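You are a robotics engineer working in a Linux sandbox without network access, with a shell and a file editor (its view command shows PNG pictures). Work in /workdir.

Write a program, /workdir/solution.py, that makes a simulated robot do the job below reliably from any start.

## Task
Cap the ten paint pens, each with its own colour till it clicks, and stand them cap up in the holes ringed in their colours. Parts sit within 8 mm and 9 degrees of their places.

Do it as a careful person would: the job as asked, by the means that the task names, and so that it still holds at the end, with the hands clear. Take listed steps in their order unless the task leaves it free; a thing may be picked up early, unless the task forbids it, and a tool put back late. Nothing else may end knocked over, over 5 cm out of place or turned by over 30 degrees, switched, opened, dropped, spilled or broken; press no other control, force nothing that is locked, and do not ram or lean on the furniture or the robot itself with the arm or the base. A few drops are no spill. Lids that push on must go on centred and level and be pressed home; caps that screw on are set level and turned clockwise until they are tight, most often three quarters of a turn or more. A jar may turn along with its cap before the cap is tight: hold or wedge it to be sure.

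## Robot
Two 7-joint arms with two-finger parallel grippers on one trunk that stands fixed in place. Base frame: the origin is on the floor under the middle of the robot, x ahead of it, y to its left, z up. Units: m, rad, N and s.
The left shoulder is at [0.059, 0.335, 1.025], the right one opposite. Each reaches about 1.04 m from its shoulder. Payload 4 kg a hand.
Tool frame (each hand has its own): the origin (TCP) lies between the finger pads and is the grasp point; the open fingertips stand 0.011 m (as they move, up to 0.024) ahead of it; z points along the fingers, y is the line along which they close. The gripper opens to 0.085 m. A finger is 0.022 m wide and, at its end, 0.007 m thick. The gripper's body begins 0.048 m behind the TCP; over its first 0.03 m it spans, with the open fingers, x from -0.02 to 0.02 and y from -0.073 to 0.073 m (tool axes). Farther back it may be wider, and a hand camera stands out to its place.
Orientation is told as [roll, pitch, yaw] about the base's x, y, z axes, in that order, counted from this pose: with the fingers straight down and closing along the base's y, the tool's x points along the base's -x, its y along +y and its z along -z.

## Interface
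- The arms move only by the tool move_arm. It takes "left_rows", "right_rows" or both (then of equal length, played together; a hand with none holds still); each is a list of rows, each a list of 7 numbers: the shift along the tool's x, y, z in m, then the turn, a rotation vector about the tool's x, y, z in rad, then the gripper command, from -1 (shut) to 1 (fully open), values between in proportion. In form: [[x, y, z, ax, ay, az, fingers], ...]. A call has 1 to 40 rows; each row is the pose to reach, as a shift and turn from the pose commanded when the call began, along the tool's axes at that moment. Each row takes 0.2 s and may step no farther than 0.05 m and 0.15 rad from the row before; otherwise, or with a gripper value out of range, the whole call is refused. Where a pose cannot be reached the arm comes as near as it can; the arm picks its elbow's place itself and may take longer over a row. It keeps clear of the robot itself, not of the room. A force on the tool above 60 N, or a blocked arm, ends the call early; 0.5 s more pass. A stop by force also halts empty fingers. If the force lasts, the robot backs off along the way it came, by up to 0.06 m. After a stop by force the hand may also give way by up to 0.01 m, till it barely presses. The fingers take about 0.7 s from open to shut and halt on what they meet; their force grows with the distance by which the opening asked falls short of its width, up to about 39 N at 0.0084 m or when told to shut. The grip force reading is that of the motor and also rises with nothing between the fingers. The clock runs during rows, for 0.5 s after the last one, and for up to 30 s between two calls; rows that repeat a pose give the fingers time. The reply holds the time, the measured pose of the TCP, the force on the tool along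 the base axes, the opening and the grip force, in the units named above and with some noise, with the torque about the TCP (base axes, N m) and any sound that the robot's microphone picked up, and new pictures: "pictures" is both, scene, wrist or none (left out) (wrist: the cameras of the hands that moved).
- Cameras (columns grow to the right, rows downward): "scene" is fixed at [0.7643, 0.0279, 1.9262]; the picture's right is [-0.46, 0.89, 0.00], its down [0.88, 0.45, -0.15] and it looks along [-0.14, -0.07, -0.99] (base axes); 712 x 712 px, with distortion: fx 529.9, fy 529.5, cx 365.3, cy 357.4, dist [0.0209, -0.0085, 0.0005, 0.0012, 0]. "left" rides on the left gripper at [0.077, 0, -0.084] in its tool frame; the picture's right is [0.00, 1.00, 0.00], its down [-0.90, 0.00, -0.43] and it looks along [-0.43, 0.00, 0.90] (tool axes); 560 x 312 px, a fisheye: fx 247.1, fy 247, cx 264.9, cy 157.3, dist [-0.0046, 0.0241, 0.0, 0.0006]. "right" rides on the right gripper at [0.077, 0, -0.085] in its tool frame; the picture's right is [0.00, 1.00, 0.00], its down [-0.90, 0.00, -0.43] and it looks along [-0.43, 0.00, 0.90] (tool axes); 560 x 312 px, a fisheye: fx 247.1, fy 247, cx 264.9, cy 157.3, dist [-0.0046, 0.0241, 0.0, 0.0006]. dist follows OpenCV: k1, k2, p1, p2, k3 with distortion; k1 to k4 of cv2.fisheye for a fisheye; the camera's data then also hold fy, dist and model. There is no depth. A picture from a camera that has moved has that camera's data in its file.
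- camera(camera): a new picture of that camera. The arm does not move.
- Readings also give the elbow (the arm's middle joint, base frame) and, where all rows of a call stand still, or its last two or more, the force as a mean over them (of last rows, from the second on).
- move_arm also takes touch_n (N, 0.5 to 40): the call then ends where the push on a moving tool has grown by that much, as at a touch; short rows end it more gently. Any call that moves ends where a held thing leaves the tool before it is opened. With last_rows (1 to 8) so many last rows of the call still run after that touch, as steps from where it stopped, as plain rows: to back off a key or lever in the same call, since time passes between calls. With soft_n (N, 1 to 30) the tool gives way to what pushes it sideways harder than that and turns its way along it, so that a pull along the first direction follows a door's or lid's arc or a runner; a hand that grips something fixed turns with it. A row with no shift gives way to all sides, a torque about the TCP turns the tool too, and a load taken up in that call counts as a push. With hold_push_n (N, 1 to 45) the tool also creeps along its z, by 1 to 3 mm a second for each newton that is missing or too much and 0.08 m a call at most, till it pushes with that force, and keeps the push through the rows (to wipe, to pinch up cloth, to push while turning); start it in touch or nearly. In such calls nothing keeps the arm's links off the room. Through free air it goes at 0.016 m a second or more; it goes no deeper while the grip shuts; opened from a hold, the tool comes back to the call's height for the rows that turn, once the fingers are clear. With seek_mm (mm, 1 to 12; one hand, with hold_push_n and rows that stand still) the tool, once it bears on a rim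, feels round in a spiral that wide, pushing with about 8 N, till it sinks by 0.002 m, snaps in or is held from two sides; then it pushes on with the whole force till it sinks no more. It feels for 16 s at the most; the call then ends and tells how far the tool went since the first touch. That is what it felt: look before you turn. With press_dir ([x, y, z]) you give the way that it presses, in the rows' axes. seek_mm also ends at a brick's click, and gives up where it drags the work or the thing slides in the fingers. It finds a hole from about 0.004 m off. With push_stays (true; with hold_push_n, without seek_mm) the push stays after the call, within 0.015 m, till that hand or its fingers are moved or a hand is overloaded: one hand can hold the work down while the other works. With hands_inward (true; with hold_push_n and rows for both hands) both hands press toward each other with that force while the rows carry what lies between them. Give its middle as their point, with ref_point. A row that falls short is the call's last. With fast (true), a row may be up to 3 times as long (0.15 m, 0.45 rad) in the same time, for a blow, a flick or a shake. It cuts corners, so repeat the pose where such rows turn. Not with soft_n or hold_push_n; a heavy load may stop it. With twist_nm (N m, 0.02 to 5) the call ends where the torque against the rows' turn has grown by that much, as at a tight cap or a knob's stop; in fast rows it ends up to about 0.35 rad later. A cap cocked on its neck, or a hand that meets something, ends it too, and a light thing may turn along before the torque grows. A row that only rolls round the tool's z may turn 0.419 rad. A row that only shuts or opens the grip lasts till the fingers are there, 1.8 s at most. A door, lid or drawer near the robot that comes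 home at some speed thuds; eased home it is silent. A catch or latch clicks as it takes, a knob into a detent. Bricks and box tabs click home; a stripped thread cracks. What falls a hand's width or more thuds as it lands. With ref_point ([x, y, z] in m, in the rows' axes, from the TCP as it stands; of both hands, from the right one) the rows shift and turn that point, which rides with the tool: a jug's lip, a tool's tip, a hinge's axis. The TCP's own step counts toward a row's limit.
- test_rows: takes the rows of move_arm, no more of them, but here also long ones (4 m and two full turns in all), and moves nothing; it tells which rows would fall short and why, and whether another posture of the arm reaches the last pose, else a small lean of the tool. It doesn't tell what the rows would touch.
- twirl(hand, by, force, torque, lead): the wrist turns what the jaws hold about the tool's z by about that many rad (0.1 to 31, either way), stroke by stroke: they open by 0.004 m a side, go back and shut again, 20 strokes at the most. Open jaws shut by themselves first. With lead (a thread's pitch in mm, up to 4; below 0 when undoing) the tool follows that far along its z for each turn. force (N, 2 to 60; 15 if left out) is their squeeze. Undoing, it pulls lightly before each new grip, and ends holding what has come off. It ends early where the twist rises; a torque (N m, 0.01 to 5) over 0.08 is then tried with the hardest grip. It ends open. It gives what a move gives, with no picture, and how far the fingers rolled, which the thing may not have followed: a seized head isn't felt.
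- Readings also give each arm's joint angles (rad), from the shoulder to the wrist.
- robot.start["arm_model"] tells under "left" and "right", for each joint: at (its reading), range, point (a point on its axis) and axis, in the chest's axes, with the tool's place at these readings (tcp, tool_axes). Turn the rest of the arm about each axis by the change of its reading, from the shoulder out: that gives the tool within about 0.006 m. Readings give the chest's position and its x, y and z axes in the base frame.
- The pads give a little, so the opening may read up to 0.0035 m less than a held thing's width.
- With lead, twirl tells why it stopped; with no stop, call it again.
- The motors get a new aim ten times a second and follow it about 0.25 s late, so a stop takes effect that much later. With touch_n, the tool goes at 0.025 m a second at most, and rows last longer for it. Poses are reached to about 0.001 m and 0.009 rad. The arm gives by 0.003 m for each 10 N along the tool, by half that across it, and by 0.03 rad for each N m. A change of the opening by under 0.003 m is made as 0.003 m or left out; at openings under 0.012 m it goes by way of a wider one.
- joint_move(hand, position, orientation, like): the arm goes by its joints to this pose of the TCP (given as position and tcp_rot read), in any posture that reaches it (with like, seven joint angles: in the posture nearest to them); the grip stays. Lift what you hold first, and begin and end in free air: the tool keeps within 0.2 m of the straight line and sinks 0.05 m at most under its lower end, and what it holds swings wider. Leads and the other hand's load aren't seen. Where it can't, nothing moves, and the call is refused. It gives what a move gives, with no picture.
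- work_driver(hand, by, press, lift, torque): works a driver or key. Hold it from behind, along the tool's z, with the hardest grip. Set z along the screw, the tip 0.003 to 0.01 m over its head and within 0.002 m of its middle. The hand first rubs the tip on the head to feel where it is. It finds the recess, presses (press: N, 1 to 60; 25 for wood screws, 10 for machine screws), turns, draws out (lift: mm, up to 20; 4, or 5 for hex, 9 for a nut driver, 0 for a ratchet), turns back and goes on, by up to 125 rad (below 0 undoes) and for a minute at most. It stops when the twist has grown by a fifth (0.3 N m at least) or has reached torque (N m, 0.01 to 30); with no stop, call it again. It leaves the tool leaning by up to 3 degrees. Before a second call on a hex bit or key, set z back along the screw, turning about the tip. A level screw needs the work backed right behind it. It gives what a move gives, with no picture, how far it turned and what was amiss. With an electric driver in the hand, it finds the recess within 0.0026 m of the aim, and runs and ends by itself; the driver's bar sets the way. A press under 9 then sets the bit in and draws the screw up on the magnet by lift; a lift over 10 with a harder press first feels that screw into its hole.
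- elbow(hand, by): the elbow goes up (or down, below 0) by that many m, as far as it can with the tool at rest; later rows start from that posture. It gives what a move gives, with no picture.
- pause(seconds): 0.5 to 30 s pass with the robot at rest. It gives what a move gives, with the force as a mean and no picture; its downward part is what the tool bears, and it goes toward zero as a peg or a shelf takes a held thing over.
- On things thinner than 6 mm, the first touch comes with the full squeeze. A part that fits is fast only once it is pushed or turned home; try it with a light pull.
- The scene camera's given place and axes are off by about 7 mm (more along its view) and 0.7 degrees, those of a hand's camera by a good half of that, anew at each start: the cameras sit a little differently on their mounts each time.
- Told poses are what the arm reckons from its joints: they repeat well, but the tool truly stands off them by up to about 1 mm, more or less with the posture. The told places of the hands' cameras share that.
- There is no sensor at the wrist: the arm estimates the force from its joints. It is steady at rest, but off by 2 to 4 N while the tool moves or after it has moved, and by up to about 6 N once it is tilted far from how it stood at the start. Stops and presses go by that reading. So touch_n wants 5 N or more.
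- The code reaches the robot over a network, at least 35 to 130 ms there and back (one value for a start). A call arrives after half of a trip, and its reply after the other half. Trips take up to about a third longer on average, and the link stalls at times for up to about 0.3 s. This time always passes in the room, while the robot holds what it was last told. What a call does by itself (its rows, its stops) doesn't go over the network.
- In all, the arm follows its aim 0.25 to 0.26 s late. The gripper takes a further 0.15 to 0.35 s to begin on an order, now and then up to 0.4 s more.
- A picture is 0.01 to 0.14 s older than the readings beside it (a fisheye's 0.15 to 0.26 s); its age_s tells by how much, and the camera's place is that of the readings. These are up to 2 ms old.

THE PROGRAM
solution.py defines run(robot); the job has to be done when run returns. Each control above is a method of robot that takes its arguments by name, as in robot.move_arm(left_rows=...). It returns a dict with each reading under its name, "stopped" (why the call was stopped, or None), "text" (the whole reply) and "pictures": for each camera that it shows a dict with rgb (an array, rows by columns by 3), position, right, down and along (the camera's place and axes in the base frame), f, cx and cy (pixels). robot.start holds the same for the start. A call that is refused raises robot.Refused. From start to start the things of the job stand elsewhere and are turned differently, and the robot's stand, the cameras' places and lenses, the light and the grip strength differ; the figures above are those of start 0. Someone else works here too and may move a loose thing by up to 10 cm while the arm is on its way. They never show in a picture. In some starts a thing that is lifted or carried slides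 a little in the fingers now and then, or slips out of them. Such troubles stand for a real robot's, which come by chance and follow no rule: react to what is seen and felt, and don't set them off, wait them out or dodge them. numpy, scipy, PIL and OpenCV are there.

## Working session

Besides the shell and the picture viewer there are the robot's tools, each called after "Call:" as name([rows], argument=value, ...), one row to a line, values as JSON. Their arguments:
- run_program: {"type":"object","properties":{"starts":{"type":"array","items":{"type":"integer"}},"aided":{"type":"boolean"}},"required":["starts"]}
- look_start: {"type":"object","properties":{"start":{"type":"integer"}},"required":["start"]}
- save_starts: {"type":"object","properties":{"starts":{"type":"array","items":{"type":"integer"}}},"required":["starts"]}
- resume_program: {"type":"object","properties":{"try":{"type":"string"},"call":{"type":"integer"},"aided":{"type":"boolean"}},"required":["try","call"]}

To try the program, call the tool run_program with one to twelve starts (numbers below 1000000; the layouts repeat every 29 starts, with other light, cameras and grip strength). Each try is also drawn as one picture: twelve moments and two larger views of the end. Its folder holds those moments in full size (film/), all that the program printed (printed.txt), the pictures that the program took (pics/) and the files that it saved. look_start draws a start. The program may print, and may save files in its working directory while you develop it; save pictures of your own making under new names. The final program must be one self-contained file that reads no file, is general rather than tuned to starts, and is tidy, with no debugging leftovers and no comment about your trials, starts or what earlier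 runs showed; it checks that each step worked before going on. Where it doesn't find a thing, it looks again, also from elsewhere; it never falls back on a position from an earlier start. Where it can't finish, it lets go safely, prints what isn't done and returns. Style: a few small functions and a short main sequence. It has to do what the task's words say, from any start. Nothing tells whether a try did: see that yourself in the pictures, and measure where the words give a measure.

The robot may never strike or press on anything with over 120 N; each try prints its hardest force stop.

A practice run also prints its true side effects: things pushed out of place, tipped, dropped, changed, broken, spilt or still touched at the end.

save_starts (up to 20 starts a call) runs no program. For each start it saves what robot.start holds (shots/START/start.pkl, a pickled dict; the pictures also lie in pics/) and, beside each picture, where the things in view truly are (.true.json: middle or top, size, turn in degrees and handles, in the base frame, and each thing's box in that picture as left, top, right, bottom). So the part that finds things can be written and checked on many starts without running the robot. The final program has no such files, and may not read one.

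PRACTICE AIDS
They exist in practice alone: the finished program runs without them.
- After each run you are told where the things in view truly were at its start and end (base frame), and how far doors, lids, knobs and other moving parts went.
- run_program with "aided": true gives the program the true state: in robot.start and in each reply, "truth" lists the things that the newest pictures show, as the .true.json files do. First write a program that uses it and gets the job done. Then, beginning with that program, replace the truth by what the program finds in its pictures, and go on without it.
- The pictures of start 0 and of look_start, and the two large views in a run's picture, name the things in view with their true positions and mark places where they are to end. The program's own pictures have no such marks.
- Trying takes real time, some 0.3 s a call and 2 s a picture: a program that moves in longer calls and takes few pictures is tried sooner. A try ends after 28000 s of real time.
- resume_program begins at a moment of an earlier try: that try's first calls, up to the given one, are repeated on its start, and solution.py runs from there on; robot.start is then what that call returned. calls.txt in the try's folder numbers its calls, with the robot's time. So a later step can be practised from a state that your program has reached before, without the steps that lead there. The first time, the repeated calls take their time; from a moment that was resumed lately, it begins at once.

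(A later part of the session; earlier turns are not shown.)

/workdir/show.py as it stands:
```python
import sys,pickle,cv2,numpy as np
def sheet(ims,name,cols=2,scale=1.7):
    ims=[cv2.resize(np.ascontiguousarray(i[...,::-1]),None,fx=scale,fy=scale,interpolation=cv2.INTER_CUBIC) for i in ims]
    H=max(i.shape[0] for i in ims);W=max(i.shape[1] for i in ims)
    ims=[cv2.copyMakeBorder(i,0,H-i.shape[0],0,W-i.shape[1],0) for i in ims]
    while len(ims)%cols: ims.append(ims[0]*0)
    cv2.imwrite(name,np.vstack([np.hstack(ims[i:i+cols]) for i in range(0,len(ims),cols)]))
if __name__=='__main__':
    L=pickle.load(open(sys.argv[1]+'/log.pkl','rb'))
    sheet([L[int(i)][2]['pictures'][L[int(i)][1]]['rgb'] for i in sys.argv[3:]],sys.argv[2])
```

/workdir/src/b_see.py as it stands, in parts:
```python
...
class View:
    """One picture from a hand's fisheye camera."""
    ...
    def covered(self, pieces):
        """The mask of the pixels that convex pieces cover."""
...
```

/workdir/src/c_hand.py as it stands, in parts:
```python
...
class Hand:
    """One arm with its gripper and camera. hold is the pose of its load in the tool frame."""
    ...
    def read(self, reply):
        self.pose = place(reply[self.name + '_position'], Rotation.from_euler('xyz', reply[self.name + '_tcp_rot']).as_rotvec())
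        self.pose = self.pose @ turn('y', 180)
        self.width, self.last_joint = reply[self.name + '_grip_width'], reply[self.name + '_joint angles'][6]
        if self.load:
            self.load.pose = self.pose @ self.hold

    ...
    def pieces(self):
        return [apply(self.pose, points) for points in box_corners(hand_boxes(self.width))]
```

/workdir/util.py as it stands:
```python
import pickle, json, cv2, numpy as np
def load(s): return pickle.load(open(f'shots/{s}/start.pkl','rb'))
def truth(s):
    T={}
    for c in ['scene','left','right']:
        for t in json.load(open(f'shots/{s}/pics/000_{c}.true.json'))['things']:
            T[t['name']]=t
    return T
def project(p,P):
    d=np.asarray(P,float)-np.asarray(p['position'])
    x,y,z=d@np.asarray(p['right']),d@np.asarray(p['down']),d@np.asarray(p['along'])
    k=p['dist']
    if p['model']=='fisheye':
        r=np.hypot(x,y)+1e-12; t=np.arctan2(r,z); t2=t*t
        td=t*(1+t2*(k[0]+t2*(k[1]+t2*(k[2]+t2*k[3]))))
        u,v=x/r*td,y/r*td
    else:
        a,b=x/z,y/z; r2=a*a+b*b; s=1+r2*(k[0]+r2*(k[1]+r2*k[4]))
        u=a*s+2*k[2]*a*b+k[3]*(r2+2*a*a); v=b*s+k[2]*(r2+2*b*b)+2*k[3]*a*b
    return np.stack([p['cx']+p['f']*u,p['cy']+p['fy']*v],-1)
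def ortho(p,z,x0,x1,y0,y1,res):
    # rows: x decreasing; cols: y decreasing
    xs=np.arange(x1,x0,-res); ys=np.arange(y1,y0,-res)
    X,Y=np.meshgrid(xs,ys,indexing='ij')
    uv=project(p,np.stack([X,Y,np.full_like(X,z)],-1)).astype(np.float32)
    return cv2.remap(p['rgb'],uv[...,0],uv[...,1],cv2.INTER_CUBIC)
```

View /workdir/v/a.png

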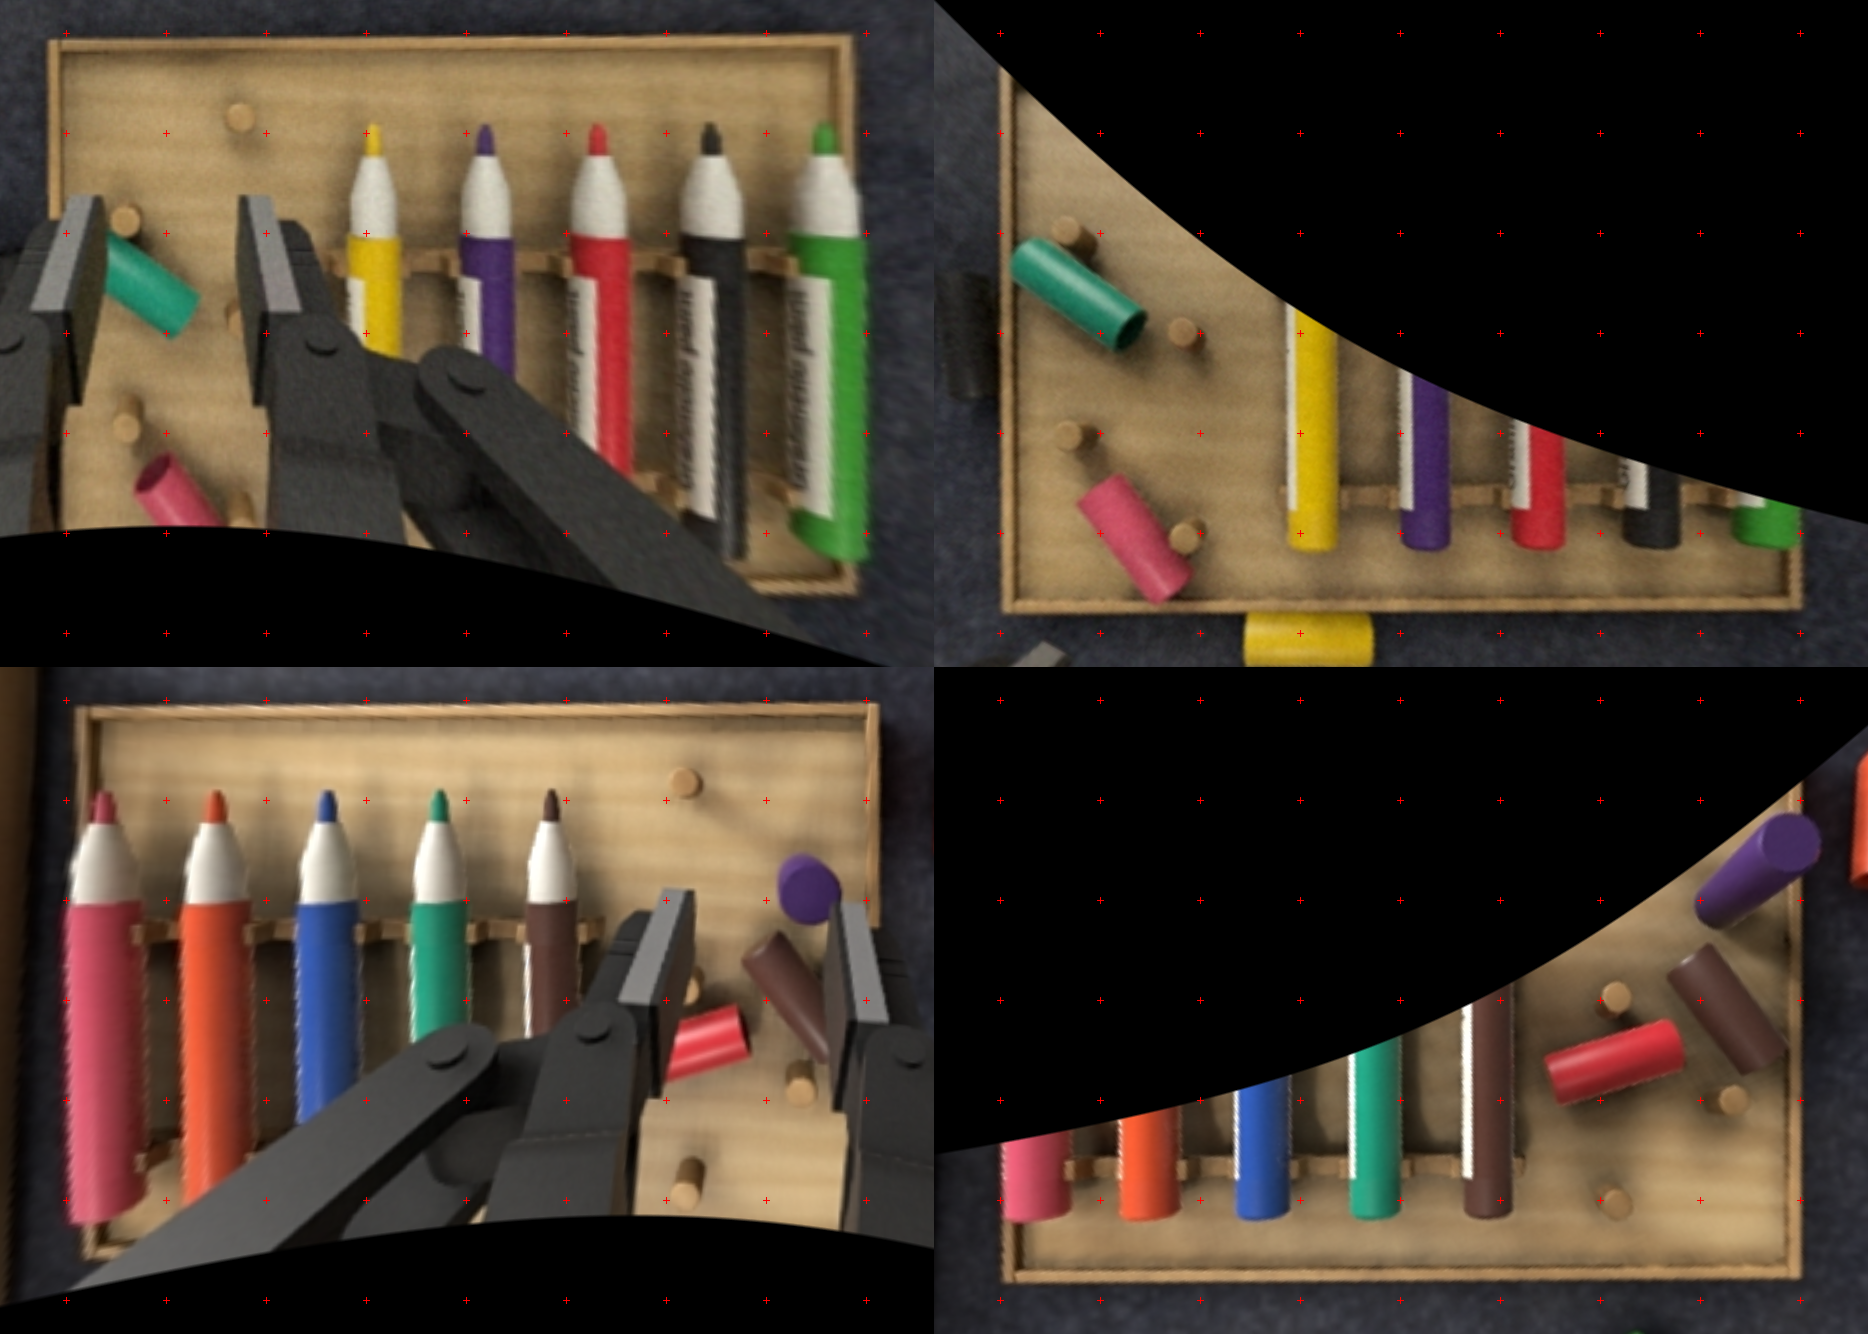

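```bash
cd /workdir; cat > t25.py <<'E'
exec(open('src/a_geo.py').read()+open('src/b_see.py').read()+open('src/c_hand.py').read())
import pickle,time,util,sys
from show import sheet
np.set_printoptions(suppress=True,precision=2,linewidth=170)
st=util.load(25)
L=pickle.load(open('runs/008_start25/log.pkl','rb')); T=util.truth(25)
pic=lambda i:L[i][2]['pictures'][L[i][1]]
hands={h:Hand(h,st) for h in('left','right')}
def view(i):
    for h in hands.values(): h.read(L[i][3])
    v=View(pic(i),hands[L[i][1]]); v.open*=1-v.covered(hands['left'].pieces()+hands['right'].pieces()); return v
show=lambda p:np.r_[p[:3,3]*1e3,np.degrees(np.arctan2(p[1,0],p[0,0])),np.degrees(np.arcsin(p[2,0]))]
E
sed -i "1s/.*/exec(open('t25.py').read())/" tv4.py; python3 tv4.py
```

```text
red [ 0.66  1.04 -1.06] 0.8618969
yellow [-0.45  1.1  -0.74] 0.8871484
green [ 1.06  0.09 -0.9 ] 0.9244087
purple [ 0.94  0.26 -3.02] 0.87981087
black [ 0.6   0.16 -1.43] 0.90619475
0.766 [ 94.7  99.1 171.8 172.1  92.4  93.2]
0.766 [ 92.7   nan 171.7   nan  94.9   nan]
0.766 [  nan  99.4   nan 172.3   nan  93.8]
0.769 [ 93.5  98.4 171.  171.2  90.4  91.8]
0.769 [ 92.2   nan 171.    nan  90.6   nan]
0.769 [  nan  98.5   nan 170.6   nan  90.9]
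0.772 [ 92.1  97.7 169.8 170.2  88.9  89.9]
0.772 [ 91.7   nan 170.2   nan  87.    nan]
0.772 [  nan  97.    nan 168.8   nan  87.6]
orange [-1.04  2.17 -1.61] 0.8867268
teal [-0.18  1.46 -1.02] 0.88784015
blue [-1.56  1.5  -1.85] 0.89348793
pink [-1.04  2.32 -1.43] 0.75390583
brown [-0.94  1.18 -1.67] 0.8862388
0.766 [ 94.3  88.5 171.4 170.3  92.5  92.8]
0.766 [ 91.8   nan 169.6   nan  94.3  97.3]
0.766 [  nan  89.8   nan 171.5   nan  93.6]
0.769 [ 93.1  88.  170.4 169.2  90.7  91.2]
0.769 [ 91.1   nan 169.    nan  90.4  93.3]
0.769 [  nan  88.7   nan 169.7   nan  90.7]
0.772 [ 92.    nan 169.5 168.3  89.2  89.7]
0.772 [ 90.5   nan 168.5   nan  86.9  89.2]
0.772 [  nan  87.7   nan 167.9   nan  88. ]
```

View /workdir/v/a.png

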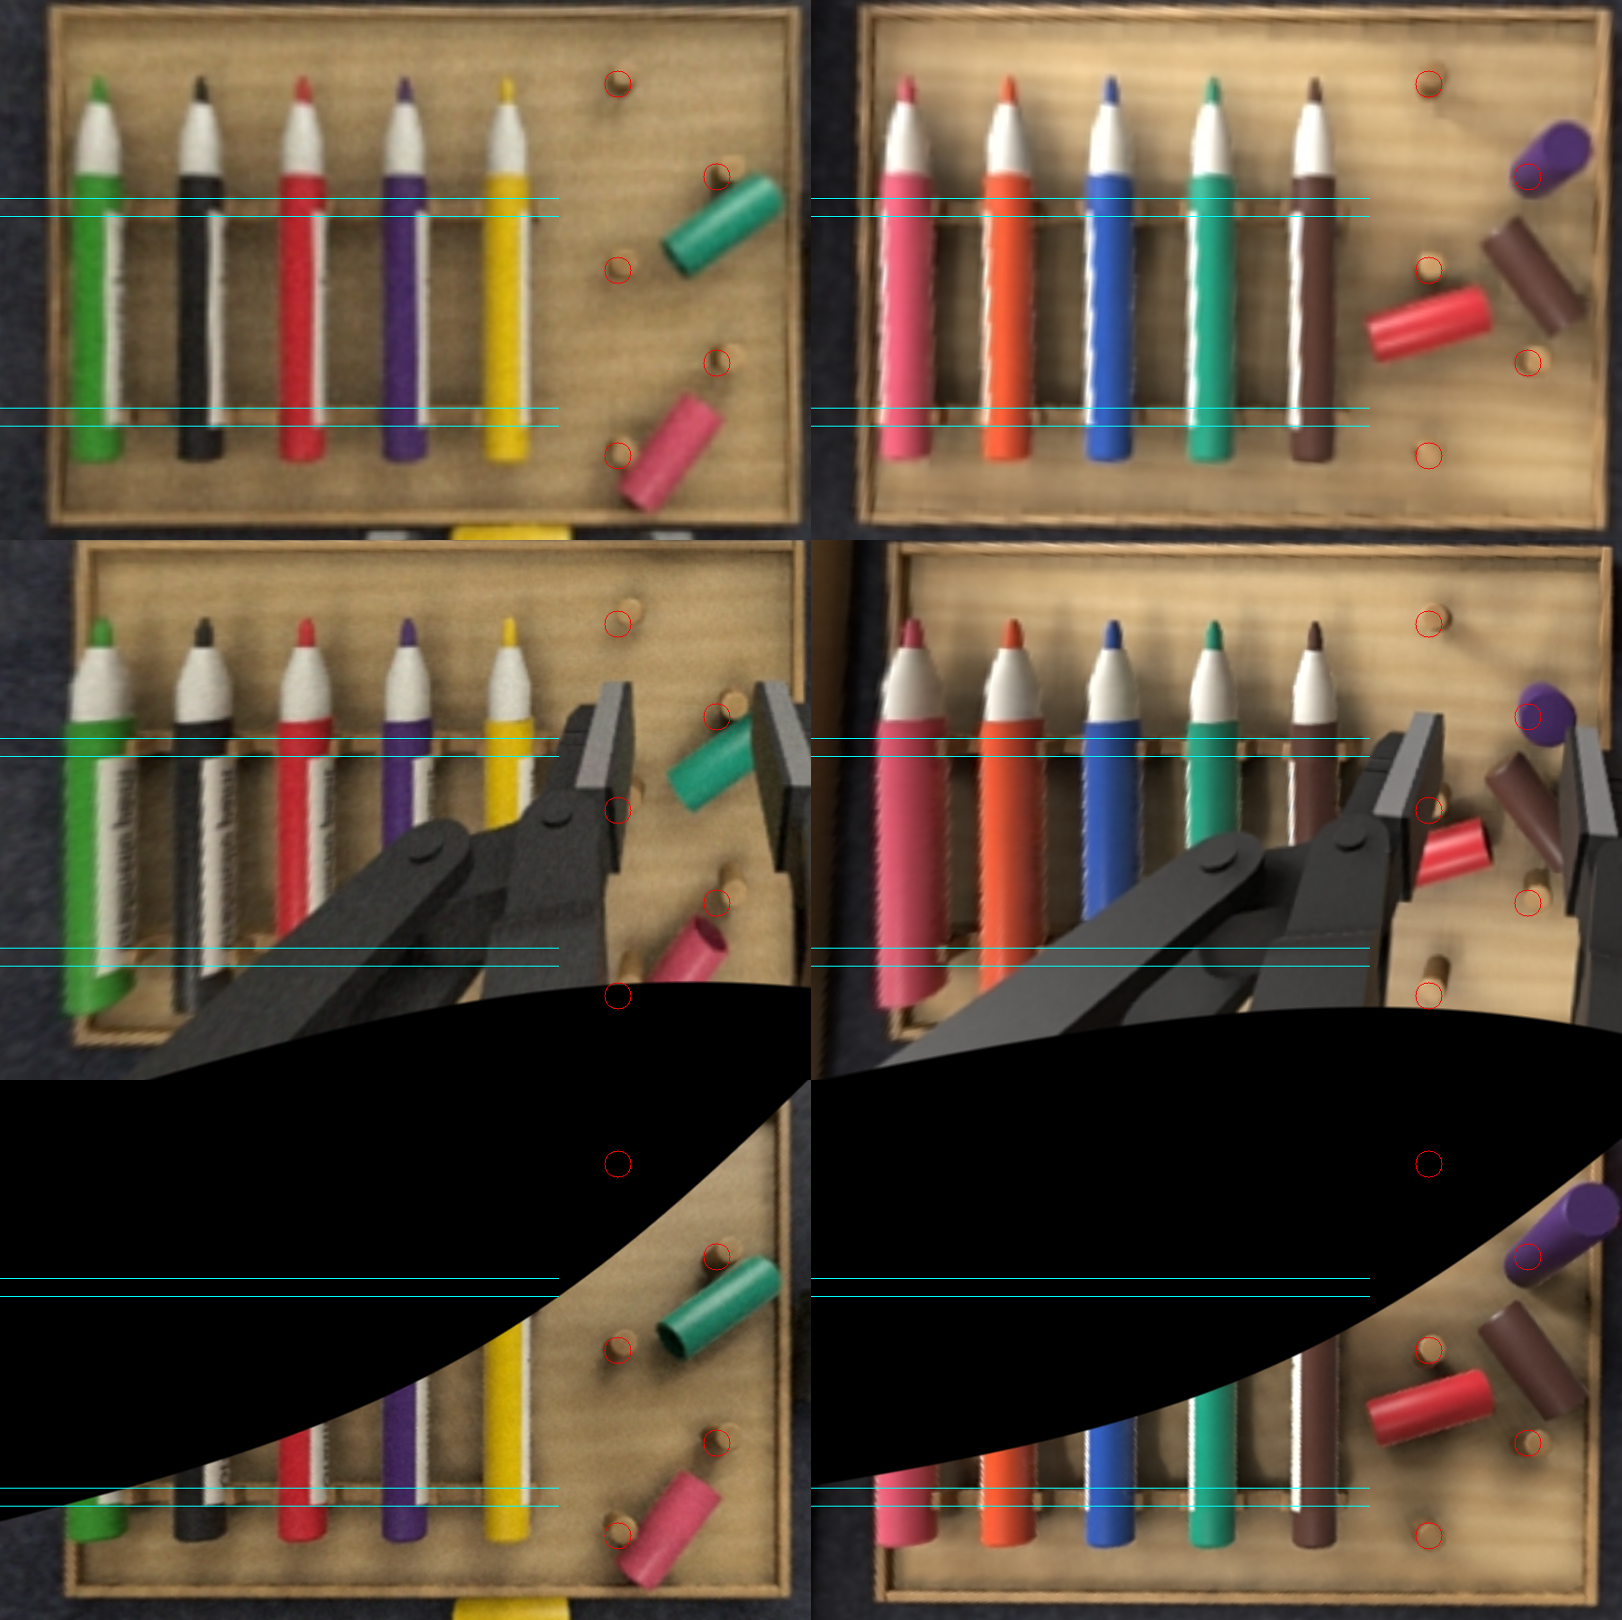

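```bash
cd /workdir; cat > c3.py <<'E'
from util import *
for s in range(29):
    T=truth(s)
    for n,t in T.items():
        if 'cap' in n and t['tilt']==0:
            sg=np.sign(t['centre'][1]); m=T['red paint pen' if sg>0 else 'blue paint pen']; a=np.radians(m['yaw']+90); d=np.array(t['centre'][:2])-m['centre'][:2]
            print(s,n,round((d@[np.cos(a),np.sin(a)])*1e3,1),round(sg*(d@[-np.sin(a),np.cos(a)])*1e3,1),m['yaw']+90,end=' | ')
E
python3 c3.py
```

```text
2 teal pen cap -62.0 108.0 0.0 | 4 teal pen cap -62.0 107.0 0.0 | 5 yellow pen cap 2.0 108.0 0.0 | 6 red pen cap 79.4 111.8 4.0 | 8 red pen cap -62.0 108.0 0.0 | 11 orange pen cap 33.8 144.2 12.0 | 12 green pen cap 2.0 108.0 0.0 | 12 teal pen cap -62.0 108.0 0.0 | 13 orange pen cap 34.8 143.8 -7.0 | 13 green pen cap 3.1 107.4 -7.0 | 15 red pen cap -38.0 154.0 0.0 | 16 orange pen cap -65.0 157.0 0.0 | 18 red pen cap 67.9 108.9 -10.0 | 18 teal pen cap -61.5 107.4 3.0 | 19 orange pen cap 79.0 97.0 0.0 | 24 orange pen cap 35.0 143.3 2.0 | 24 teal pen cap -75.0 111.0 0.0 | 26 teal pen cap -62.6 108.6 4.0 | 27 yellow pen cap 1.1 108.0 -1.0 | 
```

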